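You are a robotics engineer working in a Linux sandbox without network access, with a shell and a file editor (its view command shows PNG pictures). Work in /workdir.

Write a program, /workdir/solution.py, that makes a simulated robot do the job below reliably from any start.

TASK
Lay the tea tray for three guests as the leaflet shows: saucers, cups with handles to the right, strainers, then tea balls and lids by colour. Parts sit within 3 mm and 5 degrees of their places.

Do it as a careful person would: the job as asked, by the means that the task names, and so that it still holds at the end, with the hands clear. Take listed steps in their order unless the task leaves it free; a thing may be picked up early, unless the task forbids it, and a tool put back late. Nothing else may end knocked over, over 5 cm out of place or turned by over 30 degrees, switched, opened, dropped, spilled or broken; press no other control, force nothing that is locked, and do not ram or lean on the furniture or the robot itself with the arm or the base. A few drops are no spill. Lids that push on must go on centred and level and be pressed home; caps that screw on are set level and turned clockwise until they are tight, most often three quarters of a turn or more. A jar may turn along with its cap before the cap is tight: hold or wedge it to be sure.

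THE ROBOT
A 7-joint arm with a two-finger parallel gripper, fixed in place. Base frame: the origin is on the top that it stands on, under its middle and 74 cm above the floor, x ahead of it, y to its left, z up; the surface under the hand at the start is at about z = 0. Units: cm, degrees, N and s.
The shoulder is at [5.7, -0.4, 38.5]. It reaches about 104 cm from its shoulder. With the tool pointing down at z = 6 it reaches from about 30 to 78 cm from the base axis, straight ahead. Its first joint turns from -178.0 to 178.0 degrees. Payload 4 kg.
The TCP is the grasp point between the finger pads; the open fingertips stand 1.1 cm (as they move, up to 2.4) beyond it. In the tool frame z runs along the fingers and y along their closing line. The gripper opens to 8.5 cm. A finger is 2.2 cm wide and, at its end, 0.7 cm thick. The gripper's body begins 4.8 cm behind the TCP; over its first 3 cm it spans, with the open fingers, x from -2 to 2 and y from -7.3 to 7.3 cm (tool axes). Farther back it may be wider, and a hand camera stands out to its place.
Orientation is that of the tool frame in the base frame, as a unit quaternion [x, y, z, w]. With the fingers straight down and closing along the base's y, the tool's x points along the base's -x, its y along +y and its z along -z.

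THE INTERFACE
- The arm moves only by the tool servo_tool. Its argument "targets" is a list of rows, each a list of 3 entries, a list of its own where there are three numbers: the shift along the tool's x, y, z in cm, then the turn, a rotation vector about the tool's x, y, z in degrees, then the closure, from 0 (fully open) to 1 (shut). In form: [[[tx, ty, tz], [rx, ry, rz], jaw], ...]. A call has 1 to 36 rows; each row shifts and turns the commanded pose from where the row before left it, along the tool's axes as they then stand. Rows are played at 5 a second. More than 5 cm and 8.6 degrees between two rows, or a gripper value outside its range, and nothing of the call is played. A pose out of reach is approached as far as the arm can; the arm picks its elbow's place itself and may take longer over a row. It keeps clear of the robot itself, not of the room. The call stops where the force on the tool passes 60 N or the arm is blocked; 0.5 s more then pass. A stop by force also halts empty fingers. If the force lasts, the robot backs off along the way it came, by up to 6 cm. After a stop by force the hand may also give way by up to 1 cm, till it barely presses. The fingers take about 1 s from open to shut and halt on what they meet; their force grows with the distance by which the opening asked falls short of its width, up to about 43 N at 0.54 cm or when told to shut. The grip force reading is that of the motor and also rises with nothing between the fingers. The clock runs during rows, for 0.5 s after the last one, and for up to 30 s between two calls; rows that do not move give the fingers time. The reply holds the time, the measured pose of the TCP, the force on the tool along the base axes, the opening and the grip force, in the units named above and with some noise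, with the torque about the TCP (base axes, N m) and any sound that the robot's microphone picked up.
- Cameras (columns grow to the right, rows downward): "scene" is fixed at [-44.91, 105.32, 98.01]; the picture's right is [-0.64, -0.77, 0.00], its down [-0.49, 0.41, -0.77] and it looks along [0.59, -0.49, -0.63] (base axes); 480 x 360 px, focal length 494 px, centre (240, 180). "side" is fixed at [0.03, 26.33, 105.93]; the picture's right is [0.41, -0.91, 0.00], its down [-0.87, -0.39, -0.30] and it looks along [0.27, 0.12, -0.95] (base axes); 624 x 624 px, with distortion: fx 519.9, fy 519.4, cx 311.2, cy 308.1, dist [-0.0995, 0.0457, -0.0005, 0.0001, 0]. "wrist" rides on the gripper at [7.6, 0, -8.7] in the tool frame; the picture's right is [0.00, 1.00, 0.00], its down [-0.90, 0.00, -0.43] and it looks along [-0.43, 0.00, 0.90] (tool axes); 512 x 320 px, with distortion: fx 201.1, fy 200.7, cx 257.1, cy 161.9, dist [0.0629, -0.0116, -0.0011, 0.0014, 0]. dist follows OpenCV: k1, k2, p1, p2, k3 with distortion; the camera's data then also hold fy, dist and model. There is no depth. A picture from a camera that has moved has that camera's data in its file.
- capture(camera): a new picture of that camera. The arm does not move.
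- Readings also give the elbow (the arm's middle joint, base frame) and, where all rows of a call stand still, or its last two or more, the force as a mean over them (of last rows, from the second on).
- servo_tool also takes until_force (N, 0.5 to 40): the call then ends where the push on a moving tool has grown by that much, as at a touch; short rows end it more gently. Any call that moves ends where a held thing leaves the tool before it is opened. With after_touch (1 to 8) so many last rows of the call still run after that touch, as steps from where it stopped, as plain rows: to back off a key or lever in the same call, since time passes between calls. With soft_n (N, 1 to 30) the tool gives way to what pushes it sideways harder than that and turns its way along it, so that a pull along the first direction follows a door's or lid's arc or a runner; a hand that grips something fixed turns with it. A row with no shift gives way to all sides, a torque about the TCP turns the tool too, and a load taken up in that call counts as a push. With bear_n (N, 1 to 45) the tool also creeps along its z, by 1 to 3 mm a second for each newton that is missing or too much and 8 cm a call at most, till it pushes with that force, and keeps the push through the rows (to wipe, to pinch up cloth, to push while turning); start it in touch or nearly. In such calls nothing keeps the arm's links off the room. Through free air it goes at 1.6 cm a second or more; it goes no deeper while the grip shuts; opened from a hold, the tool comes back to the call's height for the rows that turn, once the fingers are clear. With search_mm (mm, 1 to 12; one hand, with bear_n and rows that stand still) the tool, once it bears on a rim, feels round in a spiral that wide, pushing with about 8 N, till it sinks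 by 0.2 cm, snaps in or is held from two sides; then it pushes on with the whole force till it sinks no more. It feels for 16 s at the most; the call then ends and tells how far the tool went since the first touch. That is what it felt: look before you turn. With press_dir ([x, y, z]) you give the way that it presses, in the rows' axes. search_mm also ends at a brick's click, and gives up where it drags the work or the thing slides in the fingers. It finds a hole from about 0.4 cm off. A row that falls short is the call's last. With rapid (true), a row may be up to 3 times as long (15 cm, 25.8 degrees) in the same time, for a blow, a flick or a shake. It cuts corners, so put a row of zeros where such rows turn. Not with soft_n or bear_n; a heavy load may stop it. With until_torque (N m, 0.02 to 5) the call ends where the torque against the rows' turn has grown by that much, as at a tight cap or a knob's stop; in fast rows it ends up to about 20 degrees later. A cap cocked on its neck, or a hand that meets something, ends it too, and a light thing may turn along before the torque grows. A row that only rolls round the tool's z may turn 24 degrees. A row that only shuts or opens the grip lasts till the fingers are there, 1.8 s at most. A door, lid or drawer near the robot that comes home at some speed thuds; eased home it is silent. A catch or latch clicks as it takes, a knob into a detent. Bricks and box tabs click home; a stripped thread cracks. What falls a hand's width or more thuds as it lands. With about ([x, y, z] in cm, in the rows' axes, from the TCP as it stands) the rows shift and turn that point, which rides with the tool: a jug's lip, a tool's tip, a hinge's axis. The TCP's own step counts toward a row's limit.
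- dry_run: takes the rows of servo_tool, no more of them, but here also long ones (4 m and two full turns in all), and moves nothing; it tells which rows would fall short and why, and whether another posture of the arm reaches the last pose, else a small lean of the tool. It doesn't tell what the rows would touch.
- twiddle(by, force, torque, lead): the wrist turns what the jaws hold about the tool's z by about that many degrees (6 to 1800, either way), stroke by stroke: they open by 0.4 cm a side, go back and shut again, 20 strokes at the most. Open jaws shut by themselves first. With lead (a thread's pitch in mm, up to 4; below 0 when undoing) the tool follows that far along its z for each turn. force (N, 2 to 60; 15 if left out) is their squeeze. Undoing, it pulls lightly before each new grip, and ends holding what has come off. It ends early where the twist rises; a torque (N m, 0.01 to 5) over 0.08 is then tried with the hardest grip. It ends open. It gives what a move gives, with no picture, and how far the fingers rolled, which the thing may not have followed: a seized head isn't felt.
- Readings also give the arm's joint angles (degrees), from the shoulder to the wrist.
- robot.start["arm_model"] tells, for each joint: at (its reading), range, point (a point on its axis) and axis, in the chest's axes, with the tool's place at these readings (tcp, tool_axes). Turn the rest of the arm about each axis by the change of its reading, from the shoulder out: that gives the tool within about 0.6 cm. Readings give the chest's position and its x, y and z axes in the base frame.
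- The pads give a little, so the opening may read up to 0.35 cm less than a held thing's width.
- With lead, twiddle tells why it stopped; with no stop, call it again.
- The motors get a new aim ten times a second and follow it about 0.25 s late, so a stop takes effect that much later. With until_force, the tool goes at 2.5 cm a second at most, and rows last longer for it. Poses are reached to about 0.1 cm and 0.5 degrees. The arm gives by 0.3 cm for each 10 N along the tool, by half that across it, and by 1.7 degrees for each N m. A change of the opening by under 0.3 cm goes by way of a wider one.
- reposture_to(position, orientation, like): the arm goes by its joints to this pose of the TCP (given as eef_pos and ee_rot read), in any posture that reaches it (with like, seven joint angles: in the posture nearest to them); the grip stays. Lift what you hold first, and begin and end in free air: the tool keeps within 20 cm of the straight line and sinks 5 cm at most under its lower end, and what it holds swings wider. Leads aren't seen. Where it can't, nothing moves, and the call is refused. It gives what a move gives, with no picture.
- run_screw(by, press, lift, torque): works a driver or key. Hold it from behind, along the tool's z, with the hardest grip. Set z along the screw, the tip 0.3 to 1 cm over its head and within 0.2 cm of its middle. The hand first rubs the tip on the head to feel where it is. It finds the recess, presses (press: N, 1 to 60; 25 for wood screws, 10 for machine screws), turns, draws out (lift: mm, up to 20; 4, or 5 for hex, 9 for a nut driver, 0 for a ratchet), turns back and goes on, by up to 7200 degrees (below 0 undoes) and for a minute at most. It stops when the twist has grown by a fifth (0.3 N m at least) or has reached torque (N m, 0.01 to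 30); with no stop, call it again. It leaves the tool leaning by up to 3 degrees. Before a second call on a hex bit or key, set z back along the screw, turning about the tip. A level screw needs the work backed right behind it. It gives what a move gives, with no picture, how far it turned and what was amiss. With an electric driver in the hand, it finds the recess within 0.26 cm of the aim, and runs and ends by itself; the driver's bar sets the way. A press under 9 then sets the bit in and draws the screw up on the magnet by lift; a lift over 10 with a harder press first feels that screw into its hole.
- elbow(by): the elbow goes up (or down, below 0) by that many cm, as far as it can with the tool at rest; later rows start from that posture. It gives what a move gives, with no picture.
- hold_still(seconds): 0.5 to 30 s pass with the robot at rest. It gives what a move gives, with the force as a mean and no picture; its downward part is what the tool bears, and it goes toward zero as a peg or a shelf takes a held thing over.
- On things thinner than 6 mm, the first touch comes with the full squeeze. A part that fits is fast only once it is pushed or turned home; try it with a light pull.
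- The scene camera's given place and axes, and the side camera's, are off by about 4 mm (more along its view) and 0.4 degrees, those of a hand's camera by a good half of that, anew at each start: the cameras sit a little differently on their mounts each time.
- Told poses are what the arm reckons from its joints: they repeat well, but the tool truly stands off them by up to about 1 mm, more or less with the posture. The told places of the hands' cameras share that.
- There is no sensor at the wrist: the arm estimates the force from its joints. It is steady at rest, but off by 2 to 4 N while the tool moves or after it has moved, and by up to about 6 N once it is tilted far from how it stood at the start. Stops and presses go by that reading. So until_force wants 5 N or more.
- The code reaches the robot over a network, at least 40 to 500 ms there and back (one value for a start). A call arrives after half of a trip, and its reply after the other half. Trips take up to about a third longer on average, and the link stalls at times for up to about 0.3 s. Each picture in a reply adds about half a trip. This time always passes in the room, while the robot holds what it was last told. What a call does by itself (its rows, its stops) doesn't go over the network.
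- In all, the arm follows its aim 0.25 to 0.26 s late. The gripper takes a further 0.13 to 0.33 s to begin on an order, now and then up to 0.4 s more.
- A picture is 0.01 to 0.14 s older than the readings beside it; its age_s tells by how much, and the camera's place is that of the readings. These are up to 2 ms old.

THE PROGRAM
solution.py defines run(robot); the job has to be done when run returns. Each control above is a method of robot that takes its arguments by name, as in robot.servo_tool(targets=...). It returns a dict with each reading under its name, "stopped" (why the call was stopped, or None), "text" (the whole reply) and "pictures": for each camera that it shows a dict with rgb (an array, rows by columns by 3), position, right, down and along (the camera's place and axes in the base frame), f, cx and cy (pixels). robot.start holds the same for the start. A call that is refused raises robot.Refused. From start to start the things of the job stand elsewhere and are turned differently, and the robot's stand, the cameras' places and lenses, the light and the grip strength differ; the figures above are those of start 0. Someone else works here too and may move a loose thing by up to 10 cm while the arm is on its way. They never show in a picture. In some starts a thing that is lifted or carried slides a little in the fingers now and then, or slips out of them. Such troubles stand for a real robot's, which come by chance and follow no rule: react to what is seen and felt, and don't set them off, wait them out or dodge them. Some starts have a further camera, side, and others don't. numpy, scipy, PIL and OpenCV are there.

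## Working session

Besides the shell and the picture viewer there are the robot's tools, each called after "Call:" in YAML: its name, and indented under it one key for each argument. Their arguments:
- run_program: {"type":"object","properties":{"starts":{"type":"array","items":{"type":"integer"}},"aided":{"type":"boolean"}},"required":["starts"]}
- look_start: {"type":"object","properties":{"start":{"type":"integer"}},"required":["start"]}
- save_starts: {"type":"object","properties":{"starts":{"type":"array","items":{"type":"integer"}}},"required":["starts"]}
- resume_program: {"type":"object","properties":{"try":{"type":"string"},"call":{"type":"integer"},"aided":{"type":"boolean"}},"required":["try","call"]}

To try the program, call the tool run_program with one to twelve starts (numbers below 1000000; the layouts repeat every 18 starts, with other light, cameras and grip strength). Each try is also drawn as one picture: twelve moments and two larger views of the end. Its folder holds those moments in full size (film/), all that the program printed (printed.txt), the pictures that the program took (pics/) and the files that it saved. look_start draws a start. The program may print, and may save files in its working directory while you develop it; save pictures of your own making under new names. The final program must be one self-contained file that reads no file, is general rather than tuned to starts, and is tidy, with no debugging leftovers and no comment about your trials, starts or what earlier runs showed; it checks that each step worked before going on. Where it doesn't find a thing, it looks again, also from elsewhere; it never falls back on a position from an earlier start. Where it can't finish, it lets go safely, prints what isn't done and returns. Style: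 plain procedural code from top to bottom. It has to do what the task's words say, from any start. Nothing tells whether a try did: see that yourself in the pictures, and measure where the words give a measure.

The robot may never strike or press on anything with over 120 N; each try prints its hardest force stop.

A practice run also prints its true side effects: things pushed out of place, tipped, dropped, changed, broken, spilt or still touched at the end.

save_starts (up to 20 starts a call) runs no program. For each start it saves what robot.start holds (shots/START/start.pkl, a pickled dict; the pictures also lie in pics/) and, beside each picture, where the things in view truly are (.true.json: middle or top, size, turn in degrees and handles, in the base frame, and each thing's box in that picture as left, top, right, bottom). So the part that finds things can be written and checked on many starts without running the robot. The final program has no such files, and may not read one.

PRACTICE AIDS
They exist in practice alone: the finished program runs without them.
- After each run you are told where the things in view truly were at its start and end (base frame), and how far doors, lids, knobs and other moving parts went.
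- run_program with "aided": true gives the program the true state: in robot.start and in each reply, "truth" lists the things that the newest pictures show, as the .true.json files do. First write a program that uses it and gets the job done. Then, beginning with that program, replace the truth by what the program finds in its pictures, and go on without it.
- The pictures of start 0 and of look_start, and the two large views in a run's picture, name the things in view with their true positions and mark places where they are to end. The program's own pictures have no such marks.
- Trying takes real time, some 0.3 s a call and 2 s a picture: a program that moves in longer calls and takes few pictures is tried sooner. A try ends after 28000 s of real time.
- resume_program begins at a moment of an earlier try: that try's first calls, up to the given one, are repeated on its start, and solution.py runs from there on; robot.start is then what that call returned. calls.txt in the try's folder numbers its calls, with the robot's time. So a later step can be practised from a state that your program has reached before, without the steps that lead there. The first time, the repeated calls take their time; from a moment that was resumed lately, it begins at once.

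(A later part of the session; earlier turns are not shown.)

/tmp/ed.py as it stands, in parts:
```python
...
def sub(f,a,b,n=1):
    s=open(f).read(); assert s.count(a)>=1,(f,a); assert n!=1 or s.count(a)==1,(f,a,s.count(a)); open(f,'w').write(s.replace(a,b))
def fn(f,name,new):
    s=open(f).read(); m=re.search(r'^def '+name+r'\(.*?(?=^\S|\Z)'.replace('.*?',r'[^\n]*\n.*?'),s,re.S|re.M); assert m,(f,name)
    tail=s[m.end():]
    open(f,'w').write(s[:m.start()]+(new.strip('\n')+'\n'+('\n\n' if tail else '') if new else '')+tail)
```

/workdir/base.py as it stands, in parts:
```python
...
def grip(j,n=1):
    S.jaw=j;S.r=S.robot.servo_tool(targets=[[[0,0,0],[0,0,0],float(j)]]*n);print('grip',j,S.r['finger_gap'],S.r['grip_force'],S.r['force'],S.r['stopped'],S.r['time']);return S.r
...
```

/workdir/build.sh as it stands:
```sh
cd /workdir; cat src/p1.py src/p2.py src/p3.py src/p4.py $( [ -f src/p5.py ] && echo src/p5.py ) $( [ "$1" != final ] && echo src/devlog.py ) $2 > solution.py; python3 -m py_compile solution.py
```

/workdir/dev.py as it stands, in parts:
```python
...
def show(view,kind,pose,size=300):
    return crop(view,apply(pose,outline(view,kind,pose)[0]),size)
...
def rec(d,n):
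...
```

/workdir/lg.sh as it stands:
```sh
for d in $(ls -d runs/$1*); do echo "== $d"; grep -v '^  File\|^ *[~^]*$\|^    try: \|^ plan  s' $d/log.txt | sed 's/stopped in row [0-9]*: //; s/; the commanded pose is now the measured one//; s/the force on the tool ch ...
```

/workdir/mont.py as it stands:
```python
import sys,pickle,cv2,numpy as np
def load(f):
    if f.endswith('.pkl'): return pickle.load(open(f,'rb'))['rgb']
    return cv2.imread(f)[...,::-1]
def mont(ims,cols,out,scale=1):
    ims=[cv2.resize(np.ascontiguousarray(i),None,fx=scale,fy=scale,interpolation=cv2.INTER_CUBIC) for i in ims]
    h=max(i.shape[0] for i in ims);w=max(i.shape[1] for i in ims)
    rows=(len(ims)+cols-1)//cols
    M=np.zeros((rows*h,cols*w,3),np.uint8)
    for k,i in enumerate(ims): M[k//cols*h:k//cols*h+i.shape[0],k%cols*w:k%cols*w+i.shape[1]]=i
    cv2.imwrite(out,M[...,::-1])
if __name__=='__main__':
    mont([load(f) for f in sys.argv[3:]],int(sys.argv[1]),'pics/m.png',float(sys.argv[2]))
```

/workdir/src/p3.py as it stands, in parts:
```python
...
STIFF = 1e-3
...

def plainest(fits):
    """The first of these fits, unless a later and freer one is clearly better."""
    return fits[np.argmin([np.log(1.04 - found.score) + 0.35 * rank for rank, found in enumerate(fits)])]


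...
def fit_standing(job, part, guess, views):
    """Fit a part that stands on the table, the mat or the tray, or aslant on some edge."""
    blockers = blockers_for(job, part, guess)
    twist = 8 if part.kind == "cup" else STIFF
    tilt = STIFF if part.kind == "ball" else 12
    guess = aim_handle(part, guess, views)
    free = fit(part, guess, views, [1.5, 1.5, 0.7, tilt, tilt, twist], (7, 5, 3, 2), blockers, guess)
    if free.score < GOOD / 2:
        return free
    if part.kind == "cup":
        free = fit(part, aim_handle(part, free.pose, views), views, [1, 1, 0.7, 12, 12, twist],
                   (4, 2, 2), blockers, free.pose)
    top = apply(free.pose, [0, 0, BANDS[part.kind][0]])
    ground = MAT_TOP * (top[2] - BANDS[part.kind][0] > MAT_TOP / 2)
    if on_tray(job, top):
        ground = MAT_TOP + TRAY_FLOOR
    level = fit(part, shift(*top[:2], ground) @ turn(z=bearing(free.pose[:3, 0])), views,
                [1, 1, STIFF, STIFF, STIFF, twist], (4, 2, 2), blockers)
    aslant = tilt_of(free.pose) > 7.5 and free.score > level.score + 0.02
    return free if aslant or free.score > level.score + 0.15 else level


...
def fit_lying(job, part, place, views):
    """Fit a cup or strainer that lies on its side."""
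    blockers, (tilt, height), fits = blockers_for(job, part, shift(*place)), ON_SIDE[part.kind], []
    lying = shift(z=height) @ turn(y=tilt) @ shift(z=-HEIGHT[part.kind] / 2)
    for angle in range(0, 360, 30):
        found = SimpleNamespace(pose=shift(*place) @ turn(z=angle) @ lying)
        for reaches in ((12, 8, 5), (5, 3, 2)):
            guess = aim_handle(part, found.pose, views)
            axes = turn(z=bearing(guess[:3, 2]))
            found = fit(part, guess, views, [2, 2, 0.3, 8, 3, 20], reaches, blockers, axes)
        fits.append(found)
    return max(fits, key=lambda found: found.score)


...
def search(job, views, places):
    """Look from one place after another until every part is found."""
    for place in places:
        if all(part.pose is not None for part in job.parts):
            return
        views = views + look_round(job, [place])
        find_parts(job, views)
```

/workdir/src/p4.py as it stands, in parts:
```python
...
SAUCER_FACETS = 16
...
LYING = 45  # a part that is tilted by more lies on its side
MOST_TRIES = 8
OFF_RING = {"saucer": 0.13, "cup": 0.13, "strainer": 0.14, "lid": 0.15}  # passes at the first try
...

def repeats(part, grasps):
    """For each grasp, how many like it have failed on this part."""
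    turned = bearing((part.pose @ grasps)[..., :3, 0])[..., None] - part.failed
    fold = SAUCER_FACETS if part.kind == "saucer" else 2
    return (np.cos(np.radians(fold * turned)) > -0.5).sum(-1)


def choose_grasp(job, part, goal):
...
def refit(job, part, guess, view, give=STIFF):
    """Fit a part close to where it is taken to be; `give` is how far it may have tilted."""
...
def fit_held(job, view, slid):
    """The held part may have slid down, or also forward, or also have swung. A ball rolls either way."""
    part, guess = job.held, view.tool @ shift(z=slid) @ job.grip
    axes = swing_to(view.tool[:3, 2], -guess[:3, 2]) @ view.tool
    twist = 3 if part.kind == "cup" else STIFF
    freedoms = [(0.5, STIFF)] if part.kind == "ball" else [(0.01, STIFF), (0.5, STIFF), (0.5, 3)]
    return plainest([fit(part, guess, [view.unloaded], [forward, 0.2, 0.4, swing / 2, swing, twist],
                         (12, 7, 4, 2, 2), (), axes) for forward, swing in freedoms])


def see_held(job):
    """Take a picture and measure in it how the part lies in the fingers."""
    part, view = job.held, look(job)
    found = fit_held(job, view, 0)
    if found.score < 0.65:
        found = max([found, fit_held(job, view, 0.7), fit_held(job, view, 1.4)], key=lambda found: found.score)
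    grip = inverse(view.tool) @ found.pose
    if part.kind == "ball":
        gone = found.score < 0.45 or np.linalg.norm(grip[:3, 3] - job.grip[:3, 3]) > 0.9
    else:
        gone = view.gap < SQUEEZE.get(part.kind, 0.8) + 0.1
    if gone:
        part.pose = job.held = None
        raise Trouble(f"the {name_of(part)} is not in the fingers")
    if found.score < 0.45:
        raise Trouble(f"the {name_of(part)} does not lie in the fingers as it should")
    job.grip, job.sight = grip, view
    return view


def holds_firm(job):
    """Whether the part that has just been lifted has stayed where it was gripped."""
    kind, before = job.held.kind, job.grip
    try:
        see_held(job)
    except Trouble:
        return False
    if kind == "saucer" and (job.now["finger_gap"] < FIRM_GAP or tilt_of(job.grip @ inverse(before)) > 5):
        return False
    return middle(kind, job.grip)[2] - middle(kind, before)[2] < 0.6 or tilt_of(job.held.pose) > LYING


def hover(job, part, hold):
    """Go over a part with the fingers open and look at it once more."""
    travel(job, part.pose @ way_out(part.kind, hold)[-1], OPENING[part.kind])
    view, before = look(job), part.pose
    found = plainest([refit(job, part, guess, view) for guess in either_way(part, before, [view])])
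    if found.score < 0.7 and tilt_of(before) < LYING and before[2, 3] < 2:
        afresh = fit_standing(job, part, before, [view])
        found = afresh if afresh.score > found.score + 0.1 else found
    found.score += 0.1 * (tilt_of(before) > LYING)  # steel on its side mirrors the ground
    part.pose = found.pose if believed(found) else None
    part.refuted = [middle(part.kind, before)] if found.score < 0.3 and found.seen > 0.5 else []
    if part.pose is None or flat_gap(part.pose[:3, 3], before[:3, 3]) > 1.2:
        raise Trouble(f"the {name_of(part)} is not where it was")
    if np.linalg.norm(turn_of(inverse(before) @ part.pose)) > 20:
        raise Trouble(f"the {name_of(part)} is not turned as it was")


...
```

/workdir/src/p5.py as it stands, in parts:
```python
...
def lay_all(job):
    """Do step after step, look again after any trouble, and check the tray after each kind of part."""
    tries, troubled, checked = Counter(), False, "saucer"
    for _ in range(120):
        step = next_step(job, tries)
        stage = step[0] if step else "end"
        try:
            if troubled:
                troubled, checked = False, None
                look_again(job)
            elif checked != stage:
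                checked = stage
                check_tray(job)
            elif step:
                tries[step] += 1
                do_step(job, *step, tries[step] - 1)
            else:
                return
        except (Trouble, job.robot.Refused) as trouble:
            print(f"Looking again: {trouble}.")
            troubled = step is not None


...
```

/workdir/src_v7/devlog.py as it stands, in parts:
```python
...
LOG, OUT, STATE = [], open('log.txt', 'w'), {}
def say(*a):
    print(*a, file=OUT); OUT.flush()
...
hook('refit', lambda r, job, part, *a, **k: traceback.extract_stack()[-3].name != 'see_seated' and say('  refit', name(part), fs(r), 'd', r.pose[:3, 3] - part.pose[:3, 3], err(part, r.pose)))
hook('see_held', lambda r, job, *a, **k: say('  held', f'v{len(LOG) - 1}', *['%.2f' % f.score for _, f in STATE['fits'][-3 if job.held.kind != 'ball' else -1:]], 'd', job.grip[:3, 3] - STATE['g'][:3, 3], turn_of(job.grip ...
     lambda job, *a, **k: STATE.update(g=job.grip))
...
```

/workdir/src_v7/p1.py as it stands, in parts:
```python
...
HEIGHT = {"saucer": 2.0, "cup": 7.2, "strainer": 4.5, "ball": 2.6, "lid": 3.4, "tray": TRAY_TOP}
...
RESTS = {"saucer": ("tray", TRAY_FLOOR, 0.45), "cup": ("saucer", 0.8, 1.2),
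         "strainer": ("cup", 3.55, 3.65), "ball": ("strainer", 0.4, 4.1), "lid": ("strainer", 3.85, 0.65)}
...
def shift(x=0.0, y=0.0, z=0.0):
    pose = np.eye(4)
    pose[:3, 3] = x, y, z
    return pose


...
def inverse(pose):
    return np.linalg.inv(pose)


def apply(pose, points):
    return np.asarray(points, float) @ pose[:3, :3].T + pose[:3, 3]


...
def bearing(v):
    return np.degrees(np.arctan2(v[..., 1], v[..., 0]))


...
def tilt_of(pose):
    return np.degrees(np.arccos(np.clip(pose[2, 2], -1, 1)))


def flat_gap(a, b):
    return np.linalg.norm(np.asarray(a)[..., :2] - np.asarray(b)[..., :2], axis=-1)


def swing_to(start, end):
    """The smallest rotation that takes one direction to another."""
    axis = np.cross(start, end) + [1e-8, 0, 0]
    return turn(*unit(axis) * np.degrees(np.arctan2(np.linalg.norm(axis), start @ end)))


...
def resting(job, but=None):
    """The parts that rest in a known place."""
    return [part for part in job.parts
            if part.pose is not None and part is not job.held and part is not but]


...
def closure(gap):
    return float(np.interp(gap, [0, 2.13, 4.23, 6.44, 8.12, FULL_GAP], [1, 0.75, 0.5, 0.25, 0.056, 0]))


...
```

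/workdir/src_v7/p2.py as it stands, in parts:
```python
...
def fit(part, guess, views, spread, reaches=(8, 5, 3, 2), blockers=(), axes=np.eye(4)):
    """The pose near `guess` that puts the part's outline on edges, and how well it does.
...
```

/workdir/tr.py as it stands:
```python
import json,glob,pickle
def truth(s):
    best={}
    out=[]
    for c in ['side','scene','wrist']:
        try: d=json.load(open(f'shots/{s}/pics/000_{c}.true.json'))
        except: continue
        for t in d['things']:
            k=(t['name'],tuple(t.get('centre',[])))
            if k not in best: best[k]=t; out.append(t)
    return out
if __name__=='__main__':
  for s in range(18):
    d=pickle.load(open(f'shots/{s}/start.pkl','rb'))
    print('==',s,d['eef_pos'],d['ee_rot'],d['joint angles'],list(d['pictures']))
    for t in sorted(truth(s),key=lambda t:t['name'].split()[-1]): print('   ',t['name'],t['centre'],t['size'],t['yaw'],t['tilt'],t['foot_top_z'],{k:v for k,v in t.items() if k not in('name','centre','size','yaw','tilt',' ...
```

View /workdir/pics/m.png

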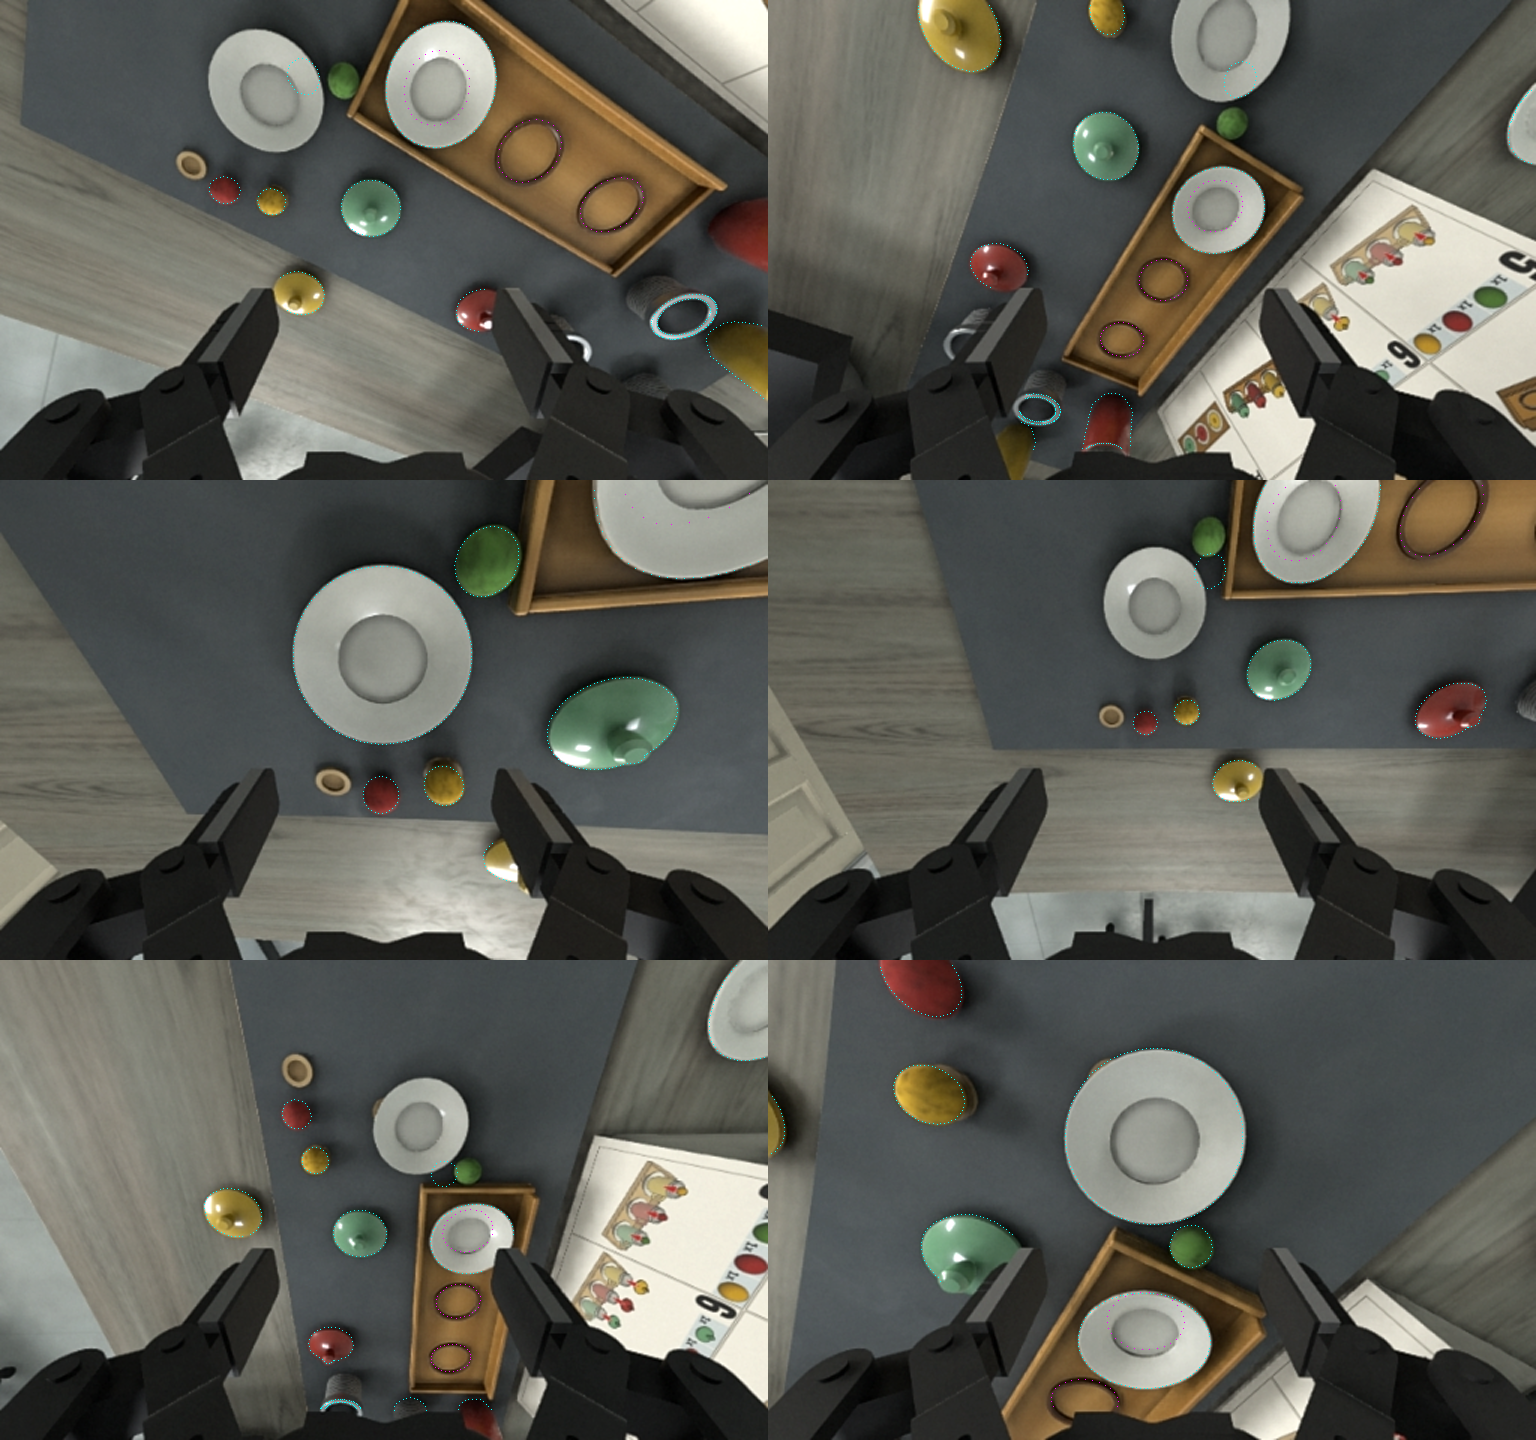

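```bash
cd /workdir && for s in 400 401 403 406 411; do sh lg.sh 050_start$s | grep -B4 -A4 "!!" | cut -c1-200; echo; echo =========; done
```

```text
HOVER yellow cup [29.1 3.7 0.9] polar [ 9. 23. 7. -52. 9. 7.] t 160.8 [ 78 39 41 95 -29 58 -88]
 ** MOVED yellow tea cup [29.4, 2.5, 4.5] [36.4, 7.4, 4.5] 0 v25
 refit yellow cup v25 s0.00/1.00 d [0. 0. 0.] err [-7.01 -4.91 -0. ] tilt 0.0/0 yaw -5.6
 refit yellow cup v25 s0.00/1.00 d [0. 0. 0.] err [-7.91 -2.62 -0. ] tilt 0.0/0 yaw -165.6
!! hover: the yellow cup is not where it was [ 11 33 19 137 -42 27 4]
 follow v27 s0.93/0.36 [35.46 42.43] -88.47 [0. 0.]
 found [('yellow cup', [36.0, 8.6, 0.9], 'err [-0.02 0.02 0. ] tilt 0.0/0 yaw -0.2')] v27
 review lost [] v27 
 found [] v27
--
 held v89 0.92 0.91 0.93 d [0. 0.02 0.03] [ 0. -0. 0.] err [ 0. 0.04 -0. ] tilt 0.1/0 gap 1.56 38.5
 touch -0.01 [0.0, -0.3, 1.2] [55. 52. 14. 0. 0. -0.]
 centre [ 0.02 0.01 -0.08] 0 touch; the commanded pose now lies on the row's line, as far along as the tool got
 seated red lid v90 s0.81/1.00 d [0.01 0.12 0.1 ] err [0.16 0.22 0.13] tilt 2.9/0
 !! OFF red lid [-0.18 0.1 ] tilt 2.9 
 seated red lid v91 s0.93/1.00 d [-0.09 -0.12 -0.12] err [0.02 0.04 0.02] tilt 0.0/0
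 INPLACE red lid [ 0. -0.05] tilt 0.0 
HOVER green lid [21.5 53.7 0.9] polar [74. 56. 5. -2. -0. -0.] t 634.8 [52 35 -4 94 3 51 3]
 refit green lid v92 s0.99/1.00 d [ 0.04 -0.02 0.02] err [0.03 0.11 0.02] tilt 0.0/0

=========
 review lost [] v41 
 found [] v41
HOVER strainer [32.4 17.4 0.9] polar [33. 32. 7. -1. 0. 0.] t 254.8 [ 70 36 32 96 -23 54 -90]
 refit strainer v42 s0.91/1.00 d [0. 0.01 0.06] err [ 0.12 -0.11 0.01] tilt 0.0/0
!! see_held: the strainer is not in the fingers [ 33 41 0 132 -2 8 1]
!! take: the grip on the strainer has not held [ 33 41 0 132 -2 8 1]
 follow v45 s0.92/0.44 [37.87 39.91] -90.13 [0. 0.]
 found [(' strainer', [27.8, 22.0, 0.9], 'err [ 0.1 -0.04 -0.05] tilt 0.0/0')] v45
 review lost [] v45 
 found [] v45

=========
 found [] v41
HOVER strainer [32.4 17.6 0.9] polar [34. 32. 7. -2. -0. 0.] t 320.9 [ 73 37 36 96 -26 56 -87]
 refit strainer v42 s0.96/1.00 d [0.02 0.01 0.06] err [0.09 0.06 0.01] tilt 0.0/0
 held v43 0.83 0.84 0.90 d [-0. 0.04 -0.08] [-0. -0. -0.] err [0.14 0.04 0.14] tilt 0.3/0 gap 5.72 32.2
!! travel: the held thing left the tool stopped in row 23: the held thing left the tool; the commanded pose is now the measured one [64 40 7 95 -6 45 0]
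 follow v45 s0.89/1.33 [37.78 40.11] -90.2 [0. 0.]
 found [(' strainer', [28.0, 44.1, 0.9], 'err [ 0.08 0.08 -0.05] tilt 0.0/0')] v45
 review lost [] v45 
 found [] v45
--
 held v60 0.46 0.57 0.60 d [ 0.06 -0. 0.28] [ 0. 0. -0.] err [-0.04 0.06 -0.16] tilt 0.2/0 gap 5.76 32.6
 refit green cup v60 s0.84/1.00 d [ 0.11 0.05 -0.01] err [0.12 0.05 0.01] tilt 0.0/0 yaw -0.1
 INPLACE green cup [0.03 0.09] tilt 0.0 yaw 0.6
 held v61 0.55 0.60 0.56 d [-0.1 0.03 0.93] [ 0. -0. -0.] err [ 0.22 -0.08 -1.05] tilt 0.4/0 gap 5.76 32.3
!! lower: the strainer did not come to rest at the right height [ 47 42 -8 110 33 33 63]
 held v62 0.47 0.47 0.48 d [-0.08 -0.05 -0.38] [-0. -0. 0.] err [ 0.16 -0.09 -0.72] tilt 0.2/0 gap 5.76 31.7
 follow v64 s0.97/1.12 [37.79 40.1 ] -90.2 [0. 0.]
 found [] v64
 review lost [] v64 
--
 held v68 0.91 0.91 0.92 d [-0. -0. -0.] [-0. -0. 0.] err [ 0.02 0.06 -0.01] tilt 0.3/0 gap 5.72 33.0
 touch 0.08 [-0.4, 0.2, 1.3] [43. 44. 12. 1. -0. 12.]
 centre [-0.01 -0. 0. ] 1 
 seated strainer v69 s0.94/1.00 d [0.01 0.09 0.05] err [0.04 0.04 0.06] tilt 0.0/0
 !! OFF strainer [-0.14 -0.1 ] tilt 0.0 
 seated strainer v70 s0.78/1.00 d [ 0.02 0. -0.02] err [0.07 0.05 0.04] tilt 0.0/0
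 INPLACE strainer [-0.14 -0.08] tilt 0.0 
 follow v72 s0.98/1.54 [37.78 40.1 ] -90.19 [-0. 0.]
 review lost [] v72 
--
 held v103 0.94 0.95 0.95 d [0. 0. 0.01] [ 0. -0. 0.] err [0.03 0.01 0.03] tilt 0.3/0 gap 1.57 33.2
 touch -0.04 [0.2, -0.5, 1.0] [43. 44. 14. 1. -0. 0.]
 centre [ 0.01 0.02 -0.08] 0 touch; the commanded pose now lies on the row's line, as far along as the tool got
 seated green lid v104 s0.82/1.00 d [0.05 0.16 0. ] err [0.04 0.12 0.03] tilt 0.0/0
 !! OFF green lid [-0.22 -0.02] tilt 0.0 
 seated green lid v105 s0.88/1.00 d [-0.02 -0.05 -0. ] err [0.02 0.07 0.03] tilt 0.0/0
 !! OFF green lid [-0.17 -0.04] tilt 0.0 
HOVER green lid [37.7 29.9 9.7] polar [43. 44. 14. 1. 0. 0.] t 780.3 [ 27 28 -22 110 15 44 -13]
 refit green lid v106 s0.83/1.00 d [-0.02 -0.02 0. ] err [-0. 0.04 0.03] tilt 0.0/0
 held v107 0.95 0.95 0.96 d [-0. 0.04 -0.04] [ 0. -0. -0.] err [0.11 0.01 0.09] tilt 0.6/0 gap 1.57 32.7
 held v108 0.93 0.96 0.95 d [-0. -0. -0.] [ 0. 0. -0.] err [0.08 0.07 0.05] tilt 0.2/0 gap 1.57 33.3

=========
 seated saucer v12 s0.99/1.00 d [ 0.01 -0. 0.05] err [ 0.08 -0.01 0.05] tilt 0.0/0
 INPLACE saucer [-0.01 -0.02] tilt 0.0 
HOVER saucer [29.4 70.1 0.9] polar [72. 72. 3. 0. 0. -0.] t 73.8 [ 62 51 8 88 -10 41 -46]
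 refit saucer v13 s0.99/1.00 d [ 0.03 -0.01 0.06] err [0.08 0.07 0.06] tilt 0.0/0
!! see_held: the saucer is not in the fingers [71 83 -5 23 6 74 -1]
!! take: the grip on the saucer has not held [71 83 -5 23 6 74 -1]
 follow v16 s0.92/0.82 [37.7 35.08] -90.01 [0. 0.]
 found [(' saucer', [23.8, 66.3, 0.9], 'err [-0.02 0.11 0. ] tilt 0.0/0')] v16
 review lost [] v16 
 found [] v16
--
 held v34 0.89 0.89 0.90 d [ 0. -0. 0.] [-0. -0. -0.1] err [0.04 0.06 0.01] tilt 0.4/0 yaw -0.2 gap 5.92 38.8
 touch 0.01 [-2.0, -1.3, 0.0] [ 55. 55. 8. -109. 11. -4.]
 centre [ 0.01 0.03 -0.01] 2 
 seated yellow cup v35 s0.87/1.00 d [ 0.07 0.12 -0.01] err [-0.01 0.03 0.01] tilt 0.0/0 yaw -0.3
 !! OFF yellow cup [-0.14 0.08] tilt 0.0 yaw 0.6
 seated yellow cup v36 s0.86/1.00 d [ 0.02 -0.02 0.01] err [0.01 0.01 0.03] tilt 0.0/0 yaw 0.0
 !! OFF yellow cup [-0.12 0.1 ] tilt 0.0 yaw 1.0
HOVER yellow cup [37.8 45.6 2.3] polar [55. 56. 9. 32. 0. 0.] t 215.9 [ 74 50 28 80 -25 56 -85]
 refit yellow cup v37 s0.85/1.00 d [ 0.01 0.02 -0.01] err [0.01 0.03 0.02] tilt 0.0/0 yaw -0.6
 refit yellow cup v37 s0.85/1.00 d [ 0.01 0.02 -0.01] err [0.01 0.03 0.02] tilt 0.0/0 yaw -0.6
 held v38 0.90 0.90 0.90 d [-0. 0.03 -0.06] [-0. -0. -0.7] err [0.08 0.17 0.03] tilt 0.4/0 yaw -0.1 gap 5.96 39.2
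--
 held v50 0.84 0.84 0.89 d [-0. 0.01 -0.02] [-0. -0. -0.1] err [ 0.13 -0.06 0.16] tilt 0.1/2 yaw 0.3 gap 5.88 38.2
 touch 0.11 [-1.3, 0.3, 0.2] [ 38. 40. 9. -94. 0. -0.]
 centre [-0.01 -0.01 0.05] 6 
 seated green cup v51 s0.90/1.00 d [-0.1 0.23 -0.01] err [-0.03 0.04 0.01] tilt 0.0/0 yaw -0.2
 !! OFF green cup [-0.15 -0.15] tilt 0.0 yaw -0.3
 seated green cup v52 s0.90/1.00 d [-0.01 -0.06 -0.01] err [-0.04 -0.02 0. ] tilt 0.0/0 yaw -0.0
 !! OFF green cup [-0.09 -0.16] tilt 0.0 yaw -0.1
HOVER green cup [37.6 24.7 2.3] polar [ 38. 40. 9. -100. 0. 0.] t 328.6 [ 72 38 42 114 -38 42 -67]
 refit green cup v53 s0.86/1.00 d [ 0.02 0.02 -0.01] err [-0.03 0. -0.01] tilt 0.0/0 yaw -0.3
 refit green cup v53 s0.86/1.00 d [ 0.02 0.02 -0.01] err [-0.03 0. -0.01] tilt 0.0/0 yaw -0.3
 held v54 0.90 0.91 0.91 d [ 0. 0.04 -0.03] [-0. 0. 0.2] err [0.02 0.08 0.05] tilt 0.5/0 yaw -0.6 gap 5.96 38.4
--
 INPLACE strainer [ 0.01 -0.07] tilt 0.0 
HOVER strainer [22.4 14.1 0.9] polar [41. 22. 7. -1. 0. 12.] t 411.2 [ 63 46 14 82 -13 53 11]
 refit strainer v65 s0.96/1.00 d [0.05 0.01 0.05] err [ 0.13 0.07 -0. ] tilt 0.0/0
 held v66 0.89 0.89 0.91 d [-0.01 0.06 -0.03] [ 0. -0. -0.] err [0.18 0.03 0.14] tilt 0.3/0 gap 5.77 39.1
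!! travel: the held thing left the tool stopped in row 8: the held thing left the tool; the commanded pose is now the measured one [ 61 38 15 119 -17 36 12]
 follow v68 s0.91/0.73 [37.71 35.05] -89.95 [0. 0.]
 found [(' strainer', [21.2, 17.8, 0.9], 'err [ 0.09 0.1 -0.05] tilt 0.0/0')] v68
 review lost [] v68 
 found [] v68

=========
 held v38 0.87 0.90 0.90 d [ 0.01 -0.01 -0.02] [ 0. -0. 0.] err [-0.01 0.1 0.07] tilt 0.3/0 yaw -0.3 gap 6.01 42.3
 touch 0.08 [0.3, -0.1, 0.7] [ 32. 37. 9. -97. -0. 0.]
 centre [ 0.01 0.02 -0.08] 0 touch; the commanded pose now lies on the row's line, as far along as the tool got
 seated green cup v39 s0.86/1.00 d [-0.01 -0.03 0.01] err [-0.02 0.11 0.05] tilt 0.0/0 yaw -0.5
 !! OFF green cup [0.05 0.01] tilt 0.0 yaw -3.6
 seated green cup v40 s0.87/1.00 d [ 0.02 -0.02 -0.02] err [-0. 0.08 0.03] tilt 0.0/0 yaw -0.4
 !! OFF green cup [0.07 0.03] tilt 0.0 yaw -3.5
HOVER green cup [37.8 19.5 2.3] polar [ 32. 37. 9. -97. 0. -0.] t 266.8 [ 59 33 30 119 -28 35 -69]
 refit green cup v41 s0.87/1.00 d [-0.01 0.01 0.01] err [-0.02 0.1 0.04] tilt 0.0/0 yaw -0.6
 refit green cup v41 s0.87/1.00 d [-0.01 0.01 0.01] err [-0.02 0.1 0.04] tilt 0.0/0 yaw -0.7
 held v42 0.89 0.90 0.91 d [ 0. 0.03 -0.05] [0. 0. 0.] err [-0.03 0.06 0.1 ] tilt 0.1/0 yaw -0.7 gap 5.95 42.6
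--
 found [] v81
HOVER yellow lid [16.6 30.5 0.9] polar [71. 32. 5. 1. -0. -0.] t 532.2 [ 52 27 16 110 -10 45 -90]
 refit yellow lid v82 s0.98/1.00 d [0.04 0.01 0.03] err [0. 0.03 0.03] tilt 0.0/0
 held v83 0.98 0.98 0.98 d [-0. 0.03 -0.07] [-0. 0. -0.] err [-0.01 0.11 0.06] tilt 0.1/0 gap 1.56 44.2
!! travel: the held thing left the tool stopped in row 1: the held thing left the tool; the commanded pose is now the measured one [ 66 42 -6 130 27 9 -26]
 follow v85 s0.91/0.80 [37.74 30.02] -89.93 [0. 0.]
 found [('yellow lid', [17.3, 30.1, 0.9], 'err [-0.01 0.03 0. ] tilt 0.0/0')] v85
 review lost [] v85 
 found [] v85

=========
```

```bash
cd /workdir && cat > /tmp/e2.py <<'EOF'
exec(open('/tmp/ed.py').read())
sub('src/p3.py','''    aslant = tilt_of(free.pose) > 7.5 and free.score > level.score + 0.02
''','''    aslant = tilt_of(free.pose) > (3.5 if part.kind == "saucer" else 7.5) and free.score > level.score + 0.02
''')
sub('src/p4.py','''    if found.score < 0.7 and tilt_of(before) < LYING and before[2, 3] < 2:
        afresh = fit_standing(job, part, before, [view])
        found = afresh if afresh.score > found.score + 0.1 else found''','''    if found.score < 0.92 and tilt_of(before) < LYING and before[2, 3] < 2:
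        afresh = fit_standing(job, part, before, [view])
        found = afresh if afresh.score > found.score + 0.08 else found''')
fn('src/p4.py','repeats','''
def repeats(part, grasps):
    """For each grasp, how many like it have failed on this part."""
    turned = bearing((part.pose @ grasps)[..., :3, 0])[..., None] - part.failed
    folds = (2, SAUCER_FACETS) if part.kind == "saucer" else (2,)
    return np.mean([(np.cos(np.radians(fold * turned)) > -0.5).sum(-1) for fold in folds], axis=0)
''')
sub('src/p4.py','''        return False
    if kind == "saucer" and (job.now''','''        return False
    if len(job.held.failed) > 3:  # a poor grip is better than none
        return True
    if kind == "saucer" and (job.now''')
sub('src/p4.py','MOST_TRIES = 8','MOST_TRIES = 12')
sub('src/p5.py','range(120)','range(200)')
EOF
python3 /tmp/e2.py; cat > t66.py <<'EOF'
exec(open('dev.py').read())
import re
rows=[]
for d in sorted(glob.glob('runs/04[4-9]*')+glob.glob('runs/05*')):
    try: L=open(d+'/log.txt').read().splitlines()
    except Exception: continue
    for i,l in enumerate(L):
        m=re.match(r'HOVER (\w*) (\w+) \[([^\]]*)\]',l)
        if m and i+1<len(L) and 'refit' in L[i+1]:
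            n=int(re.search(r' v(\d+) ',L[i+1]).group(1))
            job,v=rec(d,n);at=np.array(m.group(3).split(),float)
            part=min([p for p in resting(job) if p.kind==m.group(2)],key=lambda p:flat_gap(p.pose[:3,3],at))
            if tilt_of(part.pose)>LYING or part.pose[2,3]>=2 or not v.picture['truth']: continue
            a=refit(job,part,part.pose,v)
            if a.score>=.92: continue
            e=fit_standing(job,part,part.pose,[v])
            if e.score>a.score+.08:
                cs=[apply(f.pose,[1.25*(part.kind=='cup'),0,HEIGHT[part.kind]/2]) for f in (a,e)]
                ts=[t for t in v.picture['truth'] if t['name'].split()[-1]==part.kind]
                t=min(ts,key=lambda t:np.linalg.norm(cs[0]-t['centre']))
                print(d[5:],n,part.kind,t['tilt'],'refit %.1f s%.2f'%(tilt_of(a.pose),a.score),cs[0]-t['centre'],'standing %.1f s%.2f'%(tilt_of(e.pose),e.score),cs[1]-t['centre'])
EOF
python3 t66.py; sh lg.sh 050_start403 | grep -B16 -A16 "did not come" | cut -c1-180
```

```text
044_start107 31 cup 0 refit 0.0 s0.42 [-0.46  0.24 -0.85] standing 0.0 s0.89 [-0.06  0.07  0.  ]
044_start108 33 cup 0 refit 0.0 s0.51 [-0.22  0.15  0.82] standing 0.0 s0.86 [-0.14 -0.03 -0.  ]
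045_start115 66 strainer 6 refit 0.0 s0.69 [ 0.13 -0.02 -0.17] standing 7.3 s0.86 [ 0.02 -0.    0.03]
049_start212 37 cup 0 refit 0.1 s0.72 [-2.46 -0.27  0.07] standing 0.0 s0.93 [-0.1  -0.08  0.  ]
050_start405 25 saucer 7 refit 0.0 s0.78 [-0.02 -0.07 -0.17] standing 6.6 s1.00 [-0.06 -0.02  0.13]
050_start405 31 saucer 7 refit 0.1 s0.78 [ 0.01 -0.05 -0.16] standing 6.7 s1.00 [-0.01  0.    0.12]
050_start405 37 saucer 7 refit 0.4 s0.79 [ 0.03 -0.02 -0.12] standing 6.9 s0.99 [-0.01  0.03  0.14]
050_start405 43 saucer 7 refit 0.6 s0.77 [ 0.01 -0.06 -0.12] standing 7.0 s1.00 [-0.02 -0.01  0.15]
050_start405 49 saucer 7 refit 1.0 s0.82 [-0.05 -0.03 -0.2 ] standing 6.9 s1.00 [-0.09  0.01  0.04]
 held v54 0.88 0.89 0.91 d [-0. 0.04 0. ] [-0. -0. 0.] err [0.09 0.06 0.12] tilt 0.6/1 gap 5.8 32.7
 held v55 0.92 0.94 0.71 d [-0. -0.02 -0. ] [-0. 0. 0.] err [0.1 0.04 0.16] tilt 0.3/0 gap 5.8 32.5
 refit red cup v55 s0.85/1.00 d [ 0.04 -0.04 -0.01] err [-0.04 0.03 0.03] tilt 0.0/0 yaw 0.1
 INPLACE red cup [ 0. -0.04] tilt 0.0 yaw 0.6
 held v56 0.92 0.94 0.95 d [-0. 0. 0.] [-0. 0. 0.] err [0.06 0.11 0.1 ] tilt 0.1/0 gap 5.8 33.1
 touch 0.13 [0.6, 0.3, 1.0] [ 51. 51. 12. -39. 8. 10.]
 centre [ 0.02 -0.02 -0.08] 0 touch; the commanded pose now lies on the row's line, as far along as the tool got
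 seated strainer v57 s0.97/1.00 d [-0.01 0.05 0.04] err [0.01 0.02 0.07] tilt 0.0/0
 INPLACE strainer [-0.01 0.03] tilt 0.0 
HOVER strainer [23. 10.8 0.9] polar [32. 20. 7. -0. 0. 12.] t 447.4 [ 52 49 10 76 -16 67 -25]
 refit strainer v58 s0.97/1.00 d [ 0.02 -0.03 0.04] err [ 0.07 0.04 -0.01] tilt 0.0/0
 held v59 0.87 0.89 0.92 d [-0.01 0.01 -0.03] [-0. 0. 0.] err [0.12 0.07 0.09] tilt 0.3/0 gap 5.76 32.9
 held v60 0.46 0.57 0.60 d [ 0.06 -0. 0.28] [ 0. 0. -0.] err [-0.04 0.06 -0.16] tilt 0.2/0 gap 5.76 32.6
 refit green cup v60 s0.84/1.00 d [ 0.11 0.05 -0.01] err [0.12 0.05 0.01] tilt 0.0/0 yaw -0.1
 INPLACE green cup [0.03 0.09] tilt 0.0 yaw 0.6
 held v61 0.55 0.60 0.56 d [-0.1 0.03 0.93] [ 0. -0. -0.] err [ 0.22 -0.08 -1.05] tilt 0.4/0 gap 5.76 32.3
!! lower: the strainer did not come to rest at the right height [ 47 42 -8 110 33 33 63]
 held v62 0.47 0.47 0.48 d [-0.08 -0.05 -0.38] [-0. -0. 0.] err [ 0.16 -0.09 -0.72] tilt 0.2/0 gap 5.76 31.7
 follow v64 s0.97/1.12 [37.79 40.1 ] -90.2 [0. 0.]
 found [] v64
 review lost [] v64 
 found [] v64
 follow v66 s0.96/1.23 [37.79 40.1 ] -90.21 [ 0. -0.]
 review lost [] v66 st0.65/1.0
 found [] v66
 held v67 0.81 0.90 0.72 d [ 0.04 0.02 -0.75] [-0. -0. 0.] err [-0.01 -0.01 -0.01] tilt 0.3/0 gap 5.72 32.7
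 refit green cup v67 s0.85/1.00 d [-0.28 0.14 -0.01] err [-0.01 0.06 0.01] tilt 0.0/0 yaw 0.4
 INPLACE green cup [-0.11 -0.19] tilt 0.0 yaw 1.6
 held v68 0.91 0.91 0.92 d [-0. -0. -0.] [-0. -0. 0.] err [ 0.02 0.06 -0.01] tilt 0.3/0 gap 5.72 33.0
 touch 0.08 [-0.4, 0.2, 1.3] [43. 44. 12. 1. -0. 12.]
 centre [-0.01 -0. 0. ] 1 
 seated strainer v69 s0.94/1.00 d [0.01 0.09 0.05] err [0.04 0.04 0.06] tilt 0.0/0
 !! OFF strainer [-0.14 -0.1 ] tilt 0.0 
```

```bash
cd /workdir && cat > t67.py <<'EOF'
exec(open('dev.py').read())
ims=[]
job0,v0=rec('runs/050_start403',60);g=job0.grip
for n in (59,60,61,62,67,68):
    job,v=rec('runs/050_start403',n)
    if n>=60: job.grip=g
    ims.append(show(v.unloaded,'strainer',v.tool@job.grip,400))
    f=fit_held(job,v,0);print(n,f.score,f.seen,(inverse(v.tool)@f.pose)[:3,3]-job.grip[:3,3])
cv2.imwrite('pics/m.png',np.vstack([np.hstack(ims[:3]),np.hstack(ims[3:])])[...,::-1])
EOF
python3 t67.py
```

```text
59 0.8663916678494799 1.0 [-0.01  0.01 -0.03]
60 0.5401075145851094 1.0 [ 0.06 -0.    0.28]
61 0.5395354382924439 1.0 [ 0.05 -0.01  0.27]
62 0.5687119074608395 1.0 [ 0.04 -0.03  0.21]
67 0.8858638165305257 1.0 [-0. -0. -0.]
68 0.8903031255237215 1.0 [-0.   -0.01 -0.  ]
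```

View /workdir/pics/m.png

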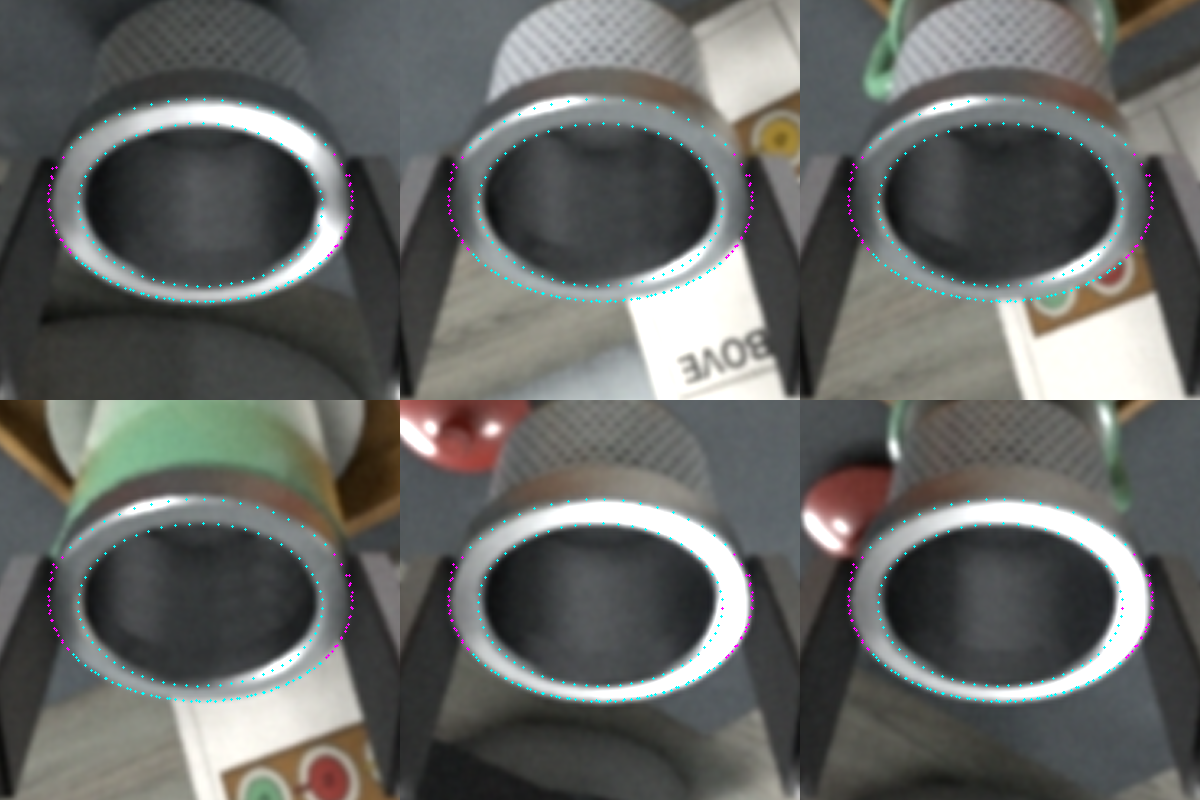

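```bash
cd /workdir && cat > t68.py <<'EOF'
exec(open('dev.py').read())
import re
old=fit_held
def new(job, view, slid):
    part, guess = job.held, view.tool @ shift(z=slid) @ job.grip
    axes = swing_to(view.tool[:3, 2], -guess[:3, 2]) @ view.tool
    twist = 3 if part.kind == "cup" else STIFF
    freedoms = [(0.5, STIFF)] if part.kind == "ball" else [(0.01, STIFF), (0.5, STIFF), (0.5, 3)]
    return plainest([max((fit(part, guess, [view.unloaded], [forward, 0.2, 0.4, swing / 2, swing, twist],
                         reaches, (), axes) for reaches in ((3, 2, 2), (12, 7, 4, 2, 2))), key=lambda f: f.score) for forward, swing in freedoms])
def see(fh,job,view):
    found = fh(job, view, 0)
    if found.score < 0.65:
        found = max([found, fh(job, view, 0.7), fh(job, view, 1.4)], key=lambda found: found.score)
    return found
rows=[]
for d in sorted(glob.glob('runs/049*')+glob.glob('runs/05*')+glob.glob('runs/045*')):
    try: L=open(d+'/log.txt').read()
    except Exception: continue
    for n in map(int,re.findall(r'held v(\d+) ',L)):
        job,v=rec(d,n)
        if not job.held or not v.picture['truth']: continue
        k=job.held.kind;out=[]
        ts=[t for t in v.picture['truth'] if t['name'].split()[-1]==k]
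        if not ts: continue
        for fh in (old,new):
            f=see(fh,job,v);c=apply(f.pose,[1.25*(k=='cup'),0,HEIGHT[k]/2]);t=min(ts,key=lambda t:np.linalg.norm(c-t['centre']))
            out+=[f.score,flat_gap(c,t['centre']),c[2]-t['centre'][2],tilt_of(f.pose)-t['tilt']*(k!='ball')]
        rows.append((d[5:],n,k,*out))
pickle.dump(rows,open('/tmp/held.pkl','wb'))
for k in RESTS:
    a=np.array([r[3:] for r in rows if r[2]==k]);print(k,len(a),'mean',np.abs(a).mean(0).round(3),'p95',np.percentile(np.abs(a),95,axis=0))
for r in rows:
    if abs(r[4]-r[8])>.07 or abs(r[5]-r[9])>.12 or r[7]<.65: print(*r[:3],np.array(r[3:7]),np.array(r[7:]))
EOF
time python3 t68.py
```

```text
saucer 214 mean [0.98 0.08 0.08 0.35 0.98 0.08 0.08 0.35] p95 [0.99 0.16 0.15 0.77 0.99 0.16 0.15 0.77]
cup 215 mean [0.86 0.15 0.06 0.38 0.86 0.15 0.06 0.38] p95 [0.91 0.2  0.11 0.78 0.91 0.2  0.11 0.78]
strainer 207 mean [0.84 0.11 0.09 0.32 0.84 0.1  0.09 0.33] p95 [0.91 0.21 0.18 0.6  0.91 0.2  0.17 0.6 ]
ball 179 mean [0.92 0.09 0.12 0.27 0.92 0.09 0.12 0.27] p95 [0.98 0.21 0.24 0.63 0.98 0.21 0.24 0.63]
lid 183 mean [0.94 0.09 0.05 0.32 0.94 0.09 0.05 0.32] p95 [0.98 0.21 0.13 0.85 0.98 0.21 0.12 0.85]
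045_start112 42 cup [ 0.58  0.11  0.02 -0.76] [ 0.59  0.1   0.02 -0.76]
045_start116 59 strainer [ 0.63  0.14 -0.14  0.32] [0.82 0.12 0.02 0.32]
045_start116 60 strainer [ 0.58  0.12 -0.2  -0.7 ] [ 0.82  0.12  0.02 -0.7 ]
049_start210 55 strainer [ 0.66  0.1  -0.15  0.3 ] [0.81 0.13 0.03 0.3 ]
049_start212 33 cup [ 0.57  1.57  1.62 -3.45] [ 0.57  1.57  1.62 -3.45]
049_start212 34 cup [ 0.55  2.31  0.02 -2.8 ] [ 0.55  2.31  0.02 -2.8 ]
049_start212 71 strainer [ 0.67  0.37 -0.2   0.27] [0.65 0.12 0.09 0.27]
049_start212 112 lid [ 0.78  0.1  -0.24  0.05] [0.86 0.07 0.03 0.05]
049_start218 59 strainer [ 0.62  0.13 -0.41  0.27] [ 0.74  0.11 -0.03  0.27]
049_start218 60 strainer [ 0.64  0.17 -0.36  0.25] [ 0.64  0.16 -0.36  0.25]
050_start403 60 strainer [ 0.54  0.07 -0.16  0.19] [0.81 0.07 0.08 0.19]
050_start403 61 strainer [ 0.55  0.23 -1.05  0.4 ] [ 0.6   0.09 -0.92  0.4 ]
050_start403 62 strainer [ 0.49  0.19 -0.72  0.25] [ 0.52  0.2  -1.11  0.25]
050_start410 27 cup [ 0.64  0.16 -0.04 -1.24] [ 0.65  0.16 -0.04 -1.24]
real	2m45.016s
user	2m33.564s
sys	0m1.987s
```

```bash
cd /workdir && cat > /tmp/e3.py <<'EOF'
exec(open('/tmp/ed.py').read())
sub('src/p4.py','''    return plainest([fit(part, guess, [view.unloaded], [forward, 0.2, 0.4, swing / 2, swing, twist],
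                         (12, 7, 4, 2, 2), (), axes) for forward, swing in freedoms])''','''    spreads = [[forward, 0.2, 0.4, swing / 2, swing, twist] for forward, swing in freedoms]
    return plainest([best_of(fit(part, guess, [view.unloaded], spread, reaches, (), axes)
                             for reaches in ((3, 2, 2), (12, 7, 4, 2, 2))) for spread in spreads])''')
sub('src/p4.py','max([found, fit_held(job, view, 0.7), fit_held(job, view, 1.4)], key=lambda found: found.score)','best_of([found, fit_held(job, view, 0.7), fit_held(job, view, 1.4)])')
sub('src/p3.py','    return max(fits, key=lambda found: found.score)\n','    return best_of(fits)\n')
sub('src/p3.py','def plainest(fits):','''def best_of(fits):
    return max(fits, key=lambda found: found.score)


def plainest(fits):''')
sub('src/devlog.py',"*['%.2f' % f.score for _, f in STATE['fits'][-3 if job.held.kind != 'ball' else -1:]]","'%.2f' % max(f.score for _, f in STATE['fits'][-6 if job.held.kind != 'ball' else -2:])")
s=open('/tmp/x_stress.py').read()
s=s.replace("DROPS = {'saucer': 0, 'cup': .25, 'strainer': .3, 'ball': .35, 'lid': .35}","DROPS = {'saucer': .5, 'cup': .3, 'strainer': .3, 'ball': .3, 'lid': .3}")
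s=s.replace("wide = closure(min(job.now['finger_gap'] + 1.0, 8.5))","wide = closure(min(job.now['finger_gap'] + 1.0, 8.5)) if job.held.kind != 'saucer' else 1.0")
s=s.replace("            if job.held.kind == 'saucer': say('   (saucer may stay)')\n","")
s=s.replace("MOST_TRIES = 5","MOST_TRIES = 7")
open('/tmp/x_stress.py','w').write(s)
EOF
python3 /tmp/e3.py; cp /tmp/x_stress.py x_stress.py; sh build.sh dev /tmp/x_stress.py
```

```text
(no output)
```

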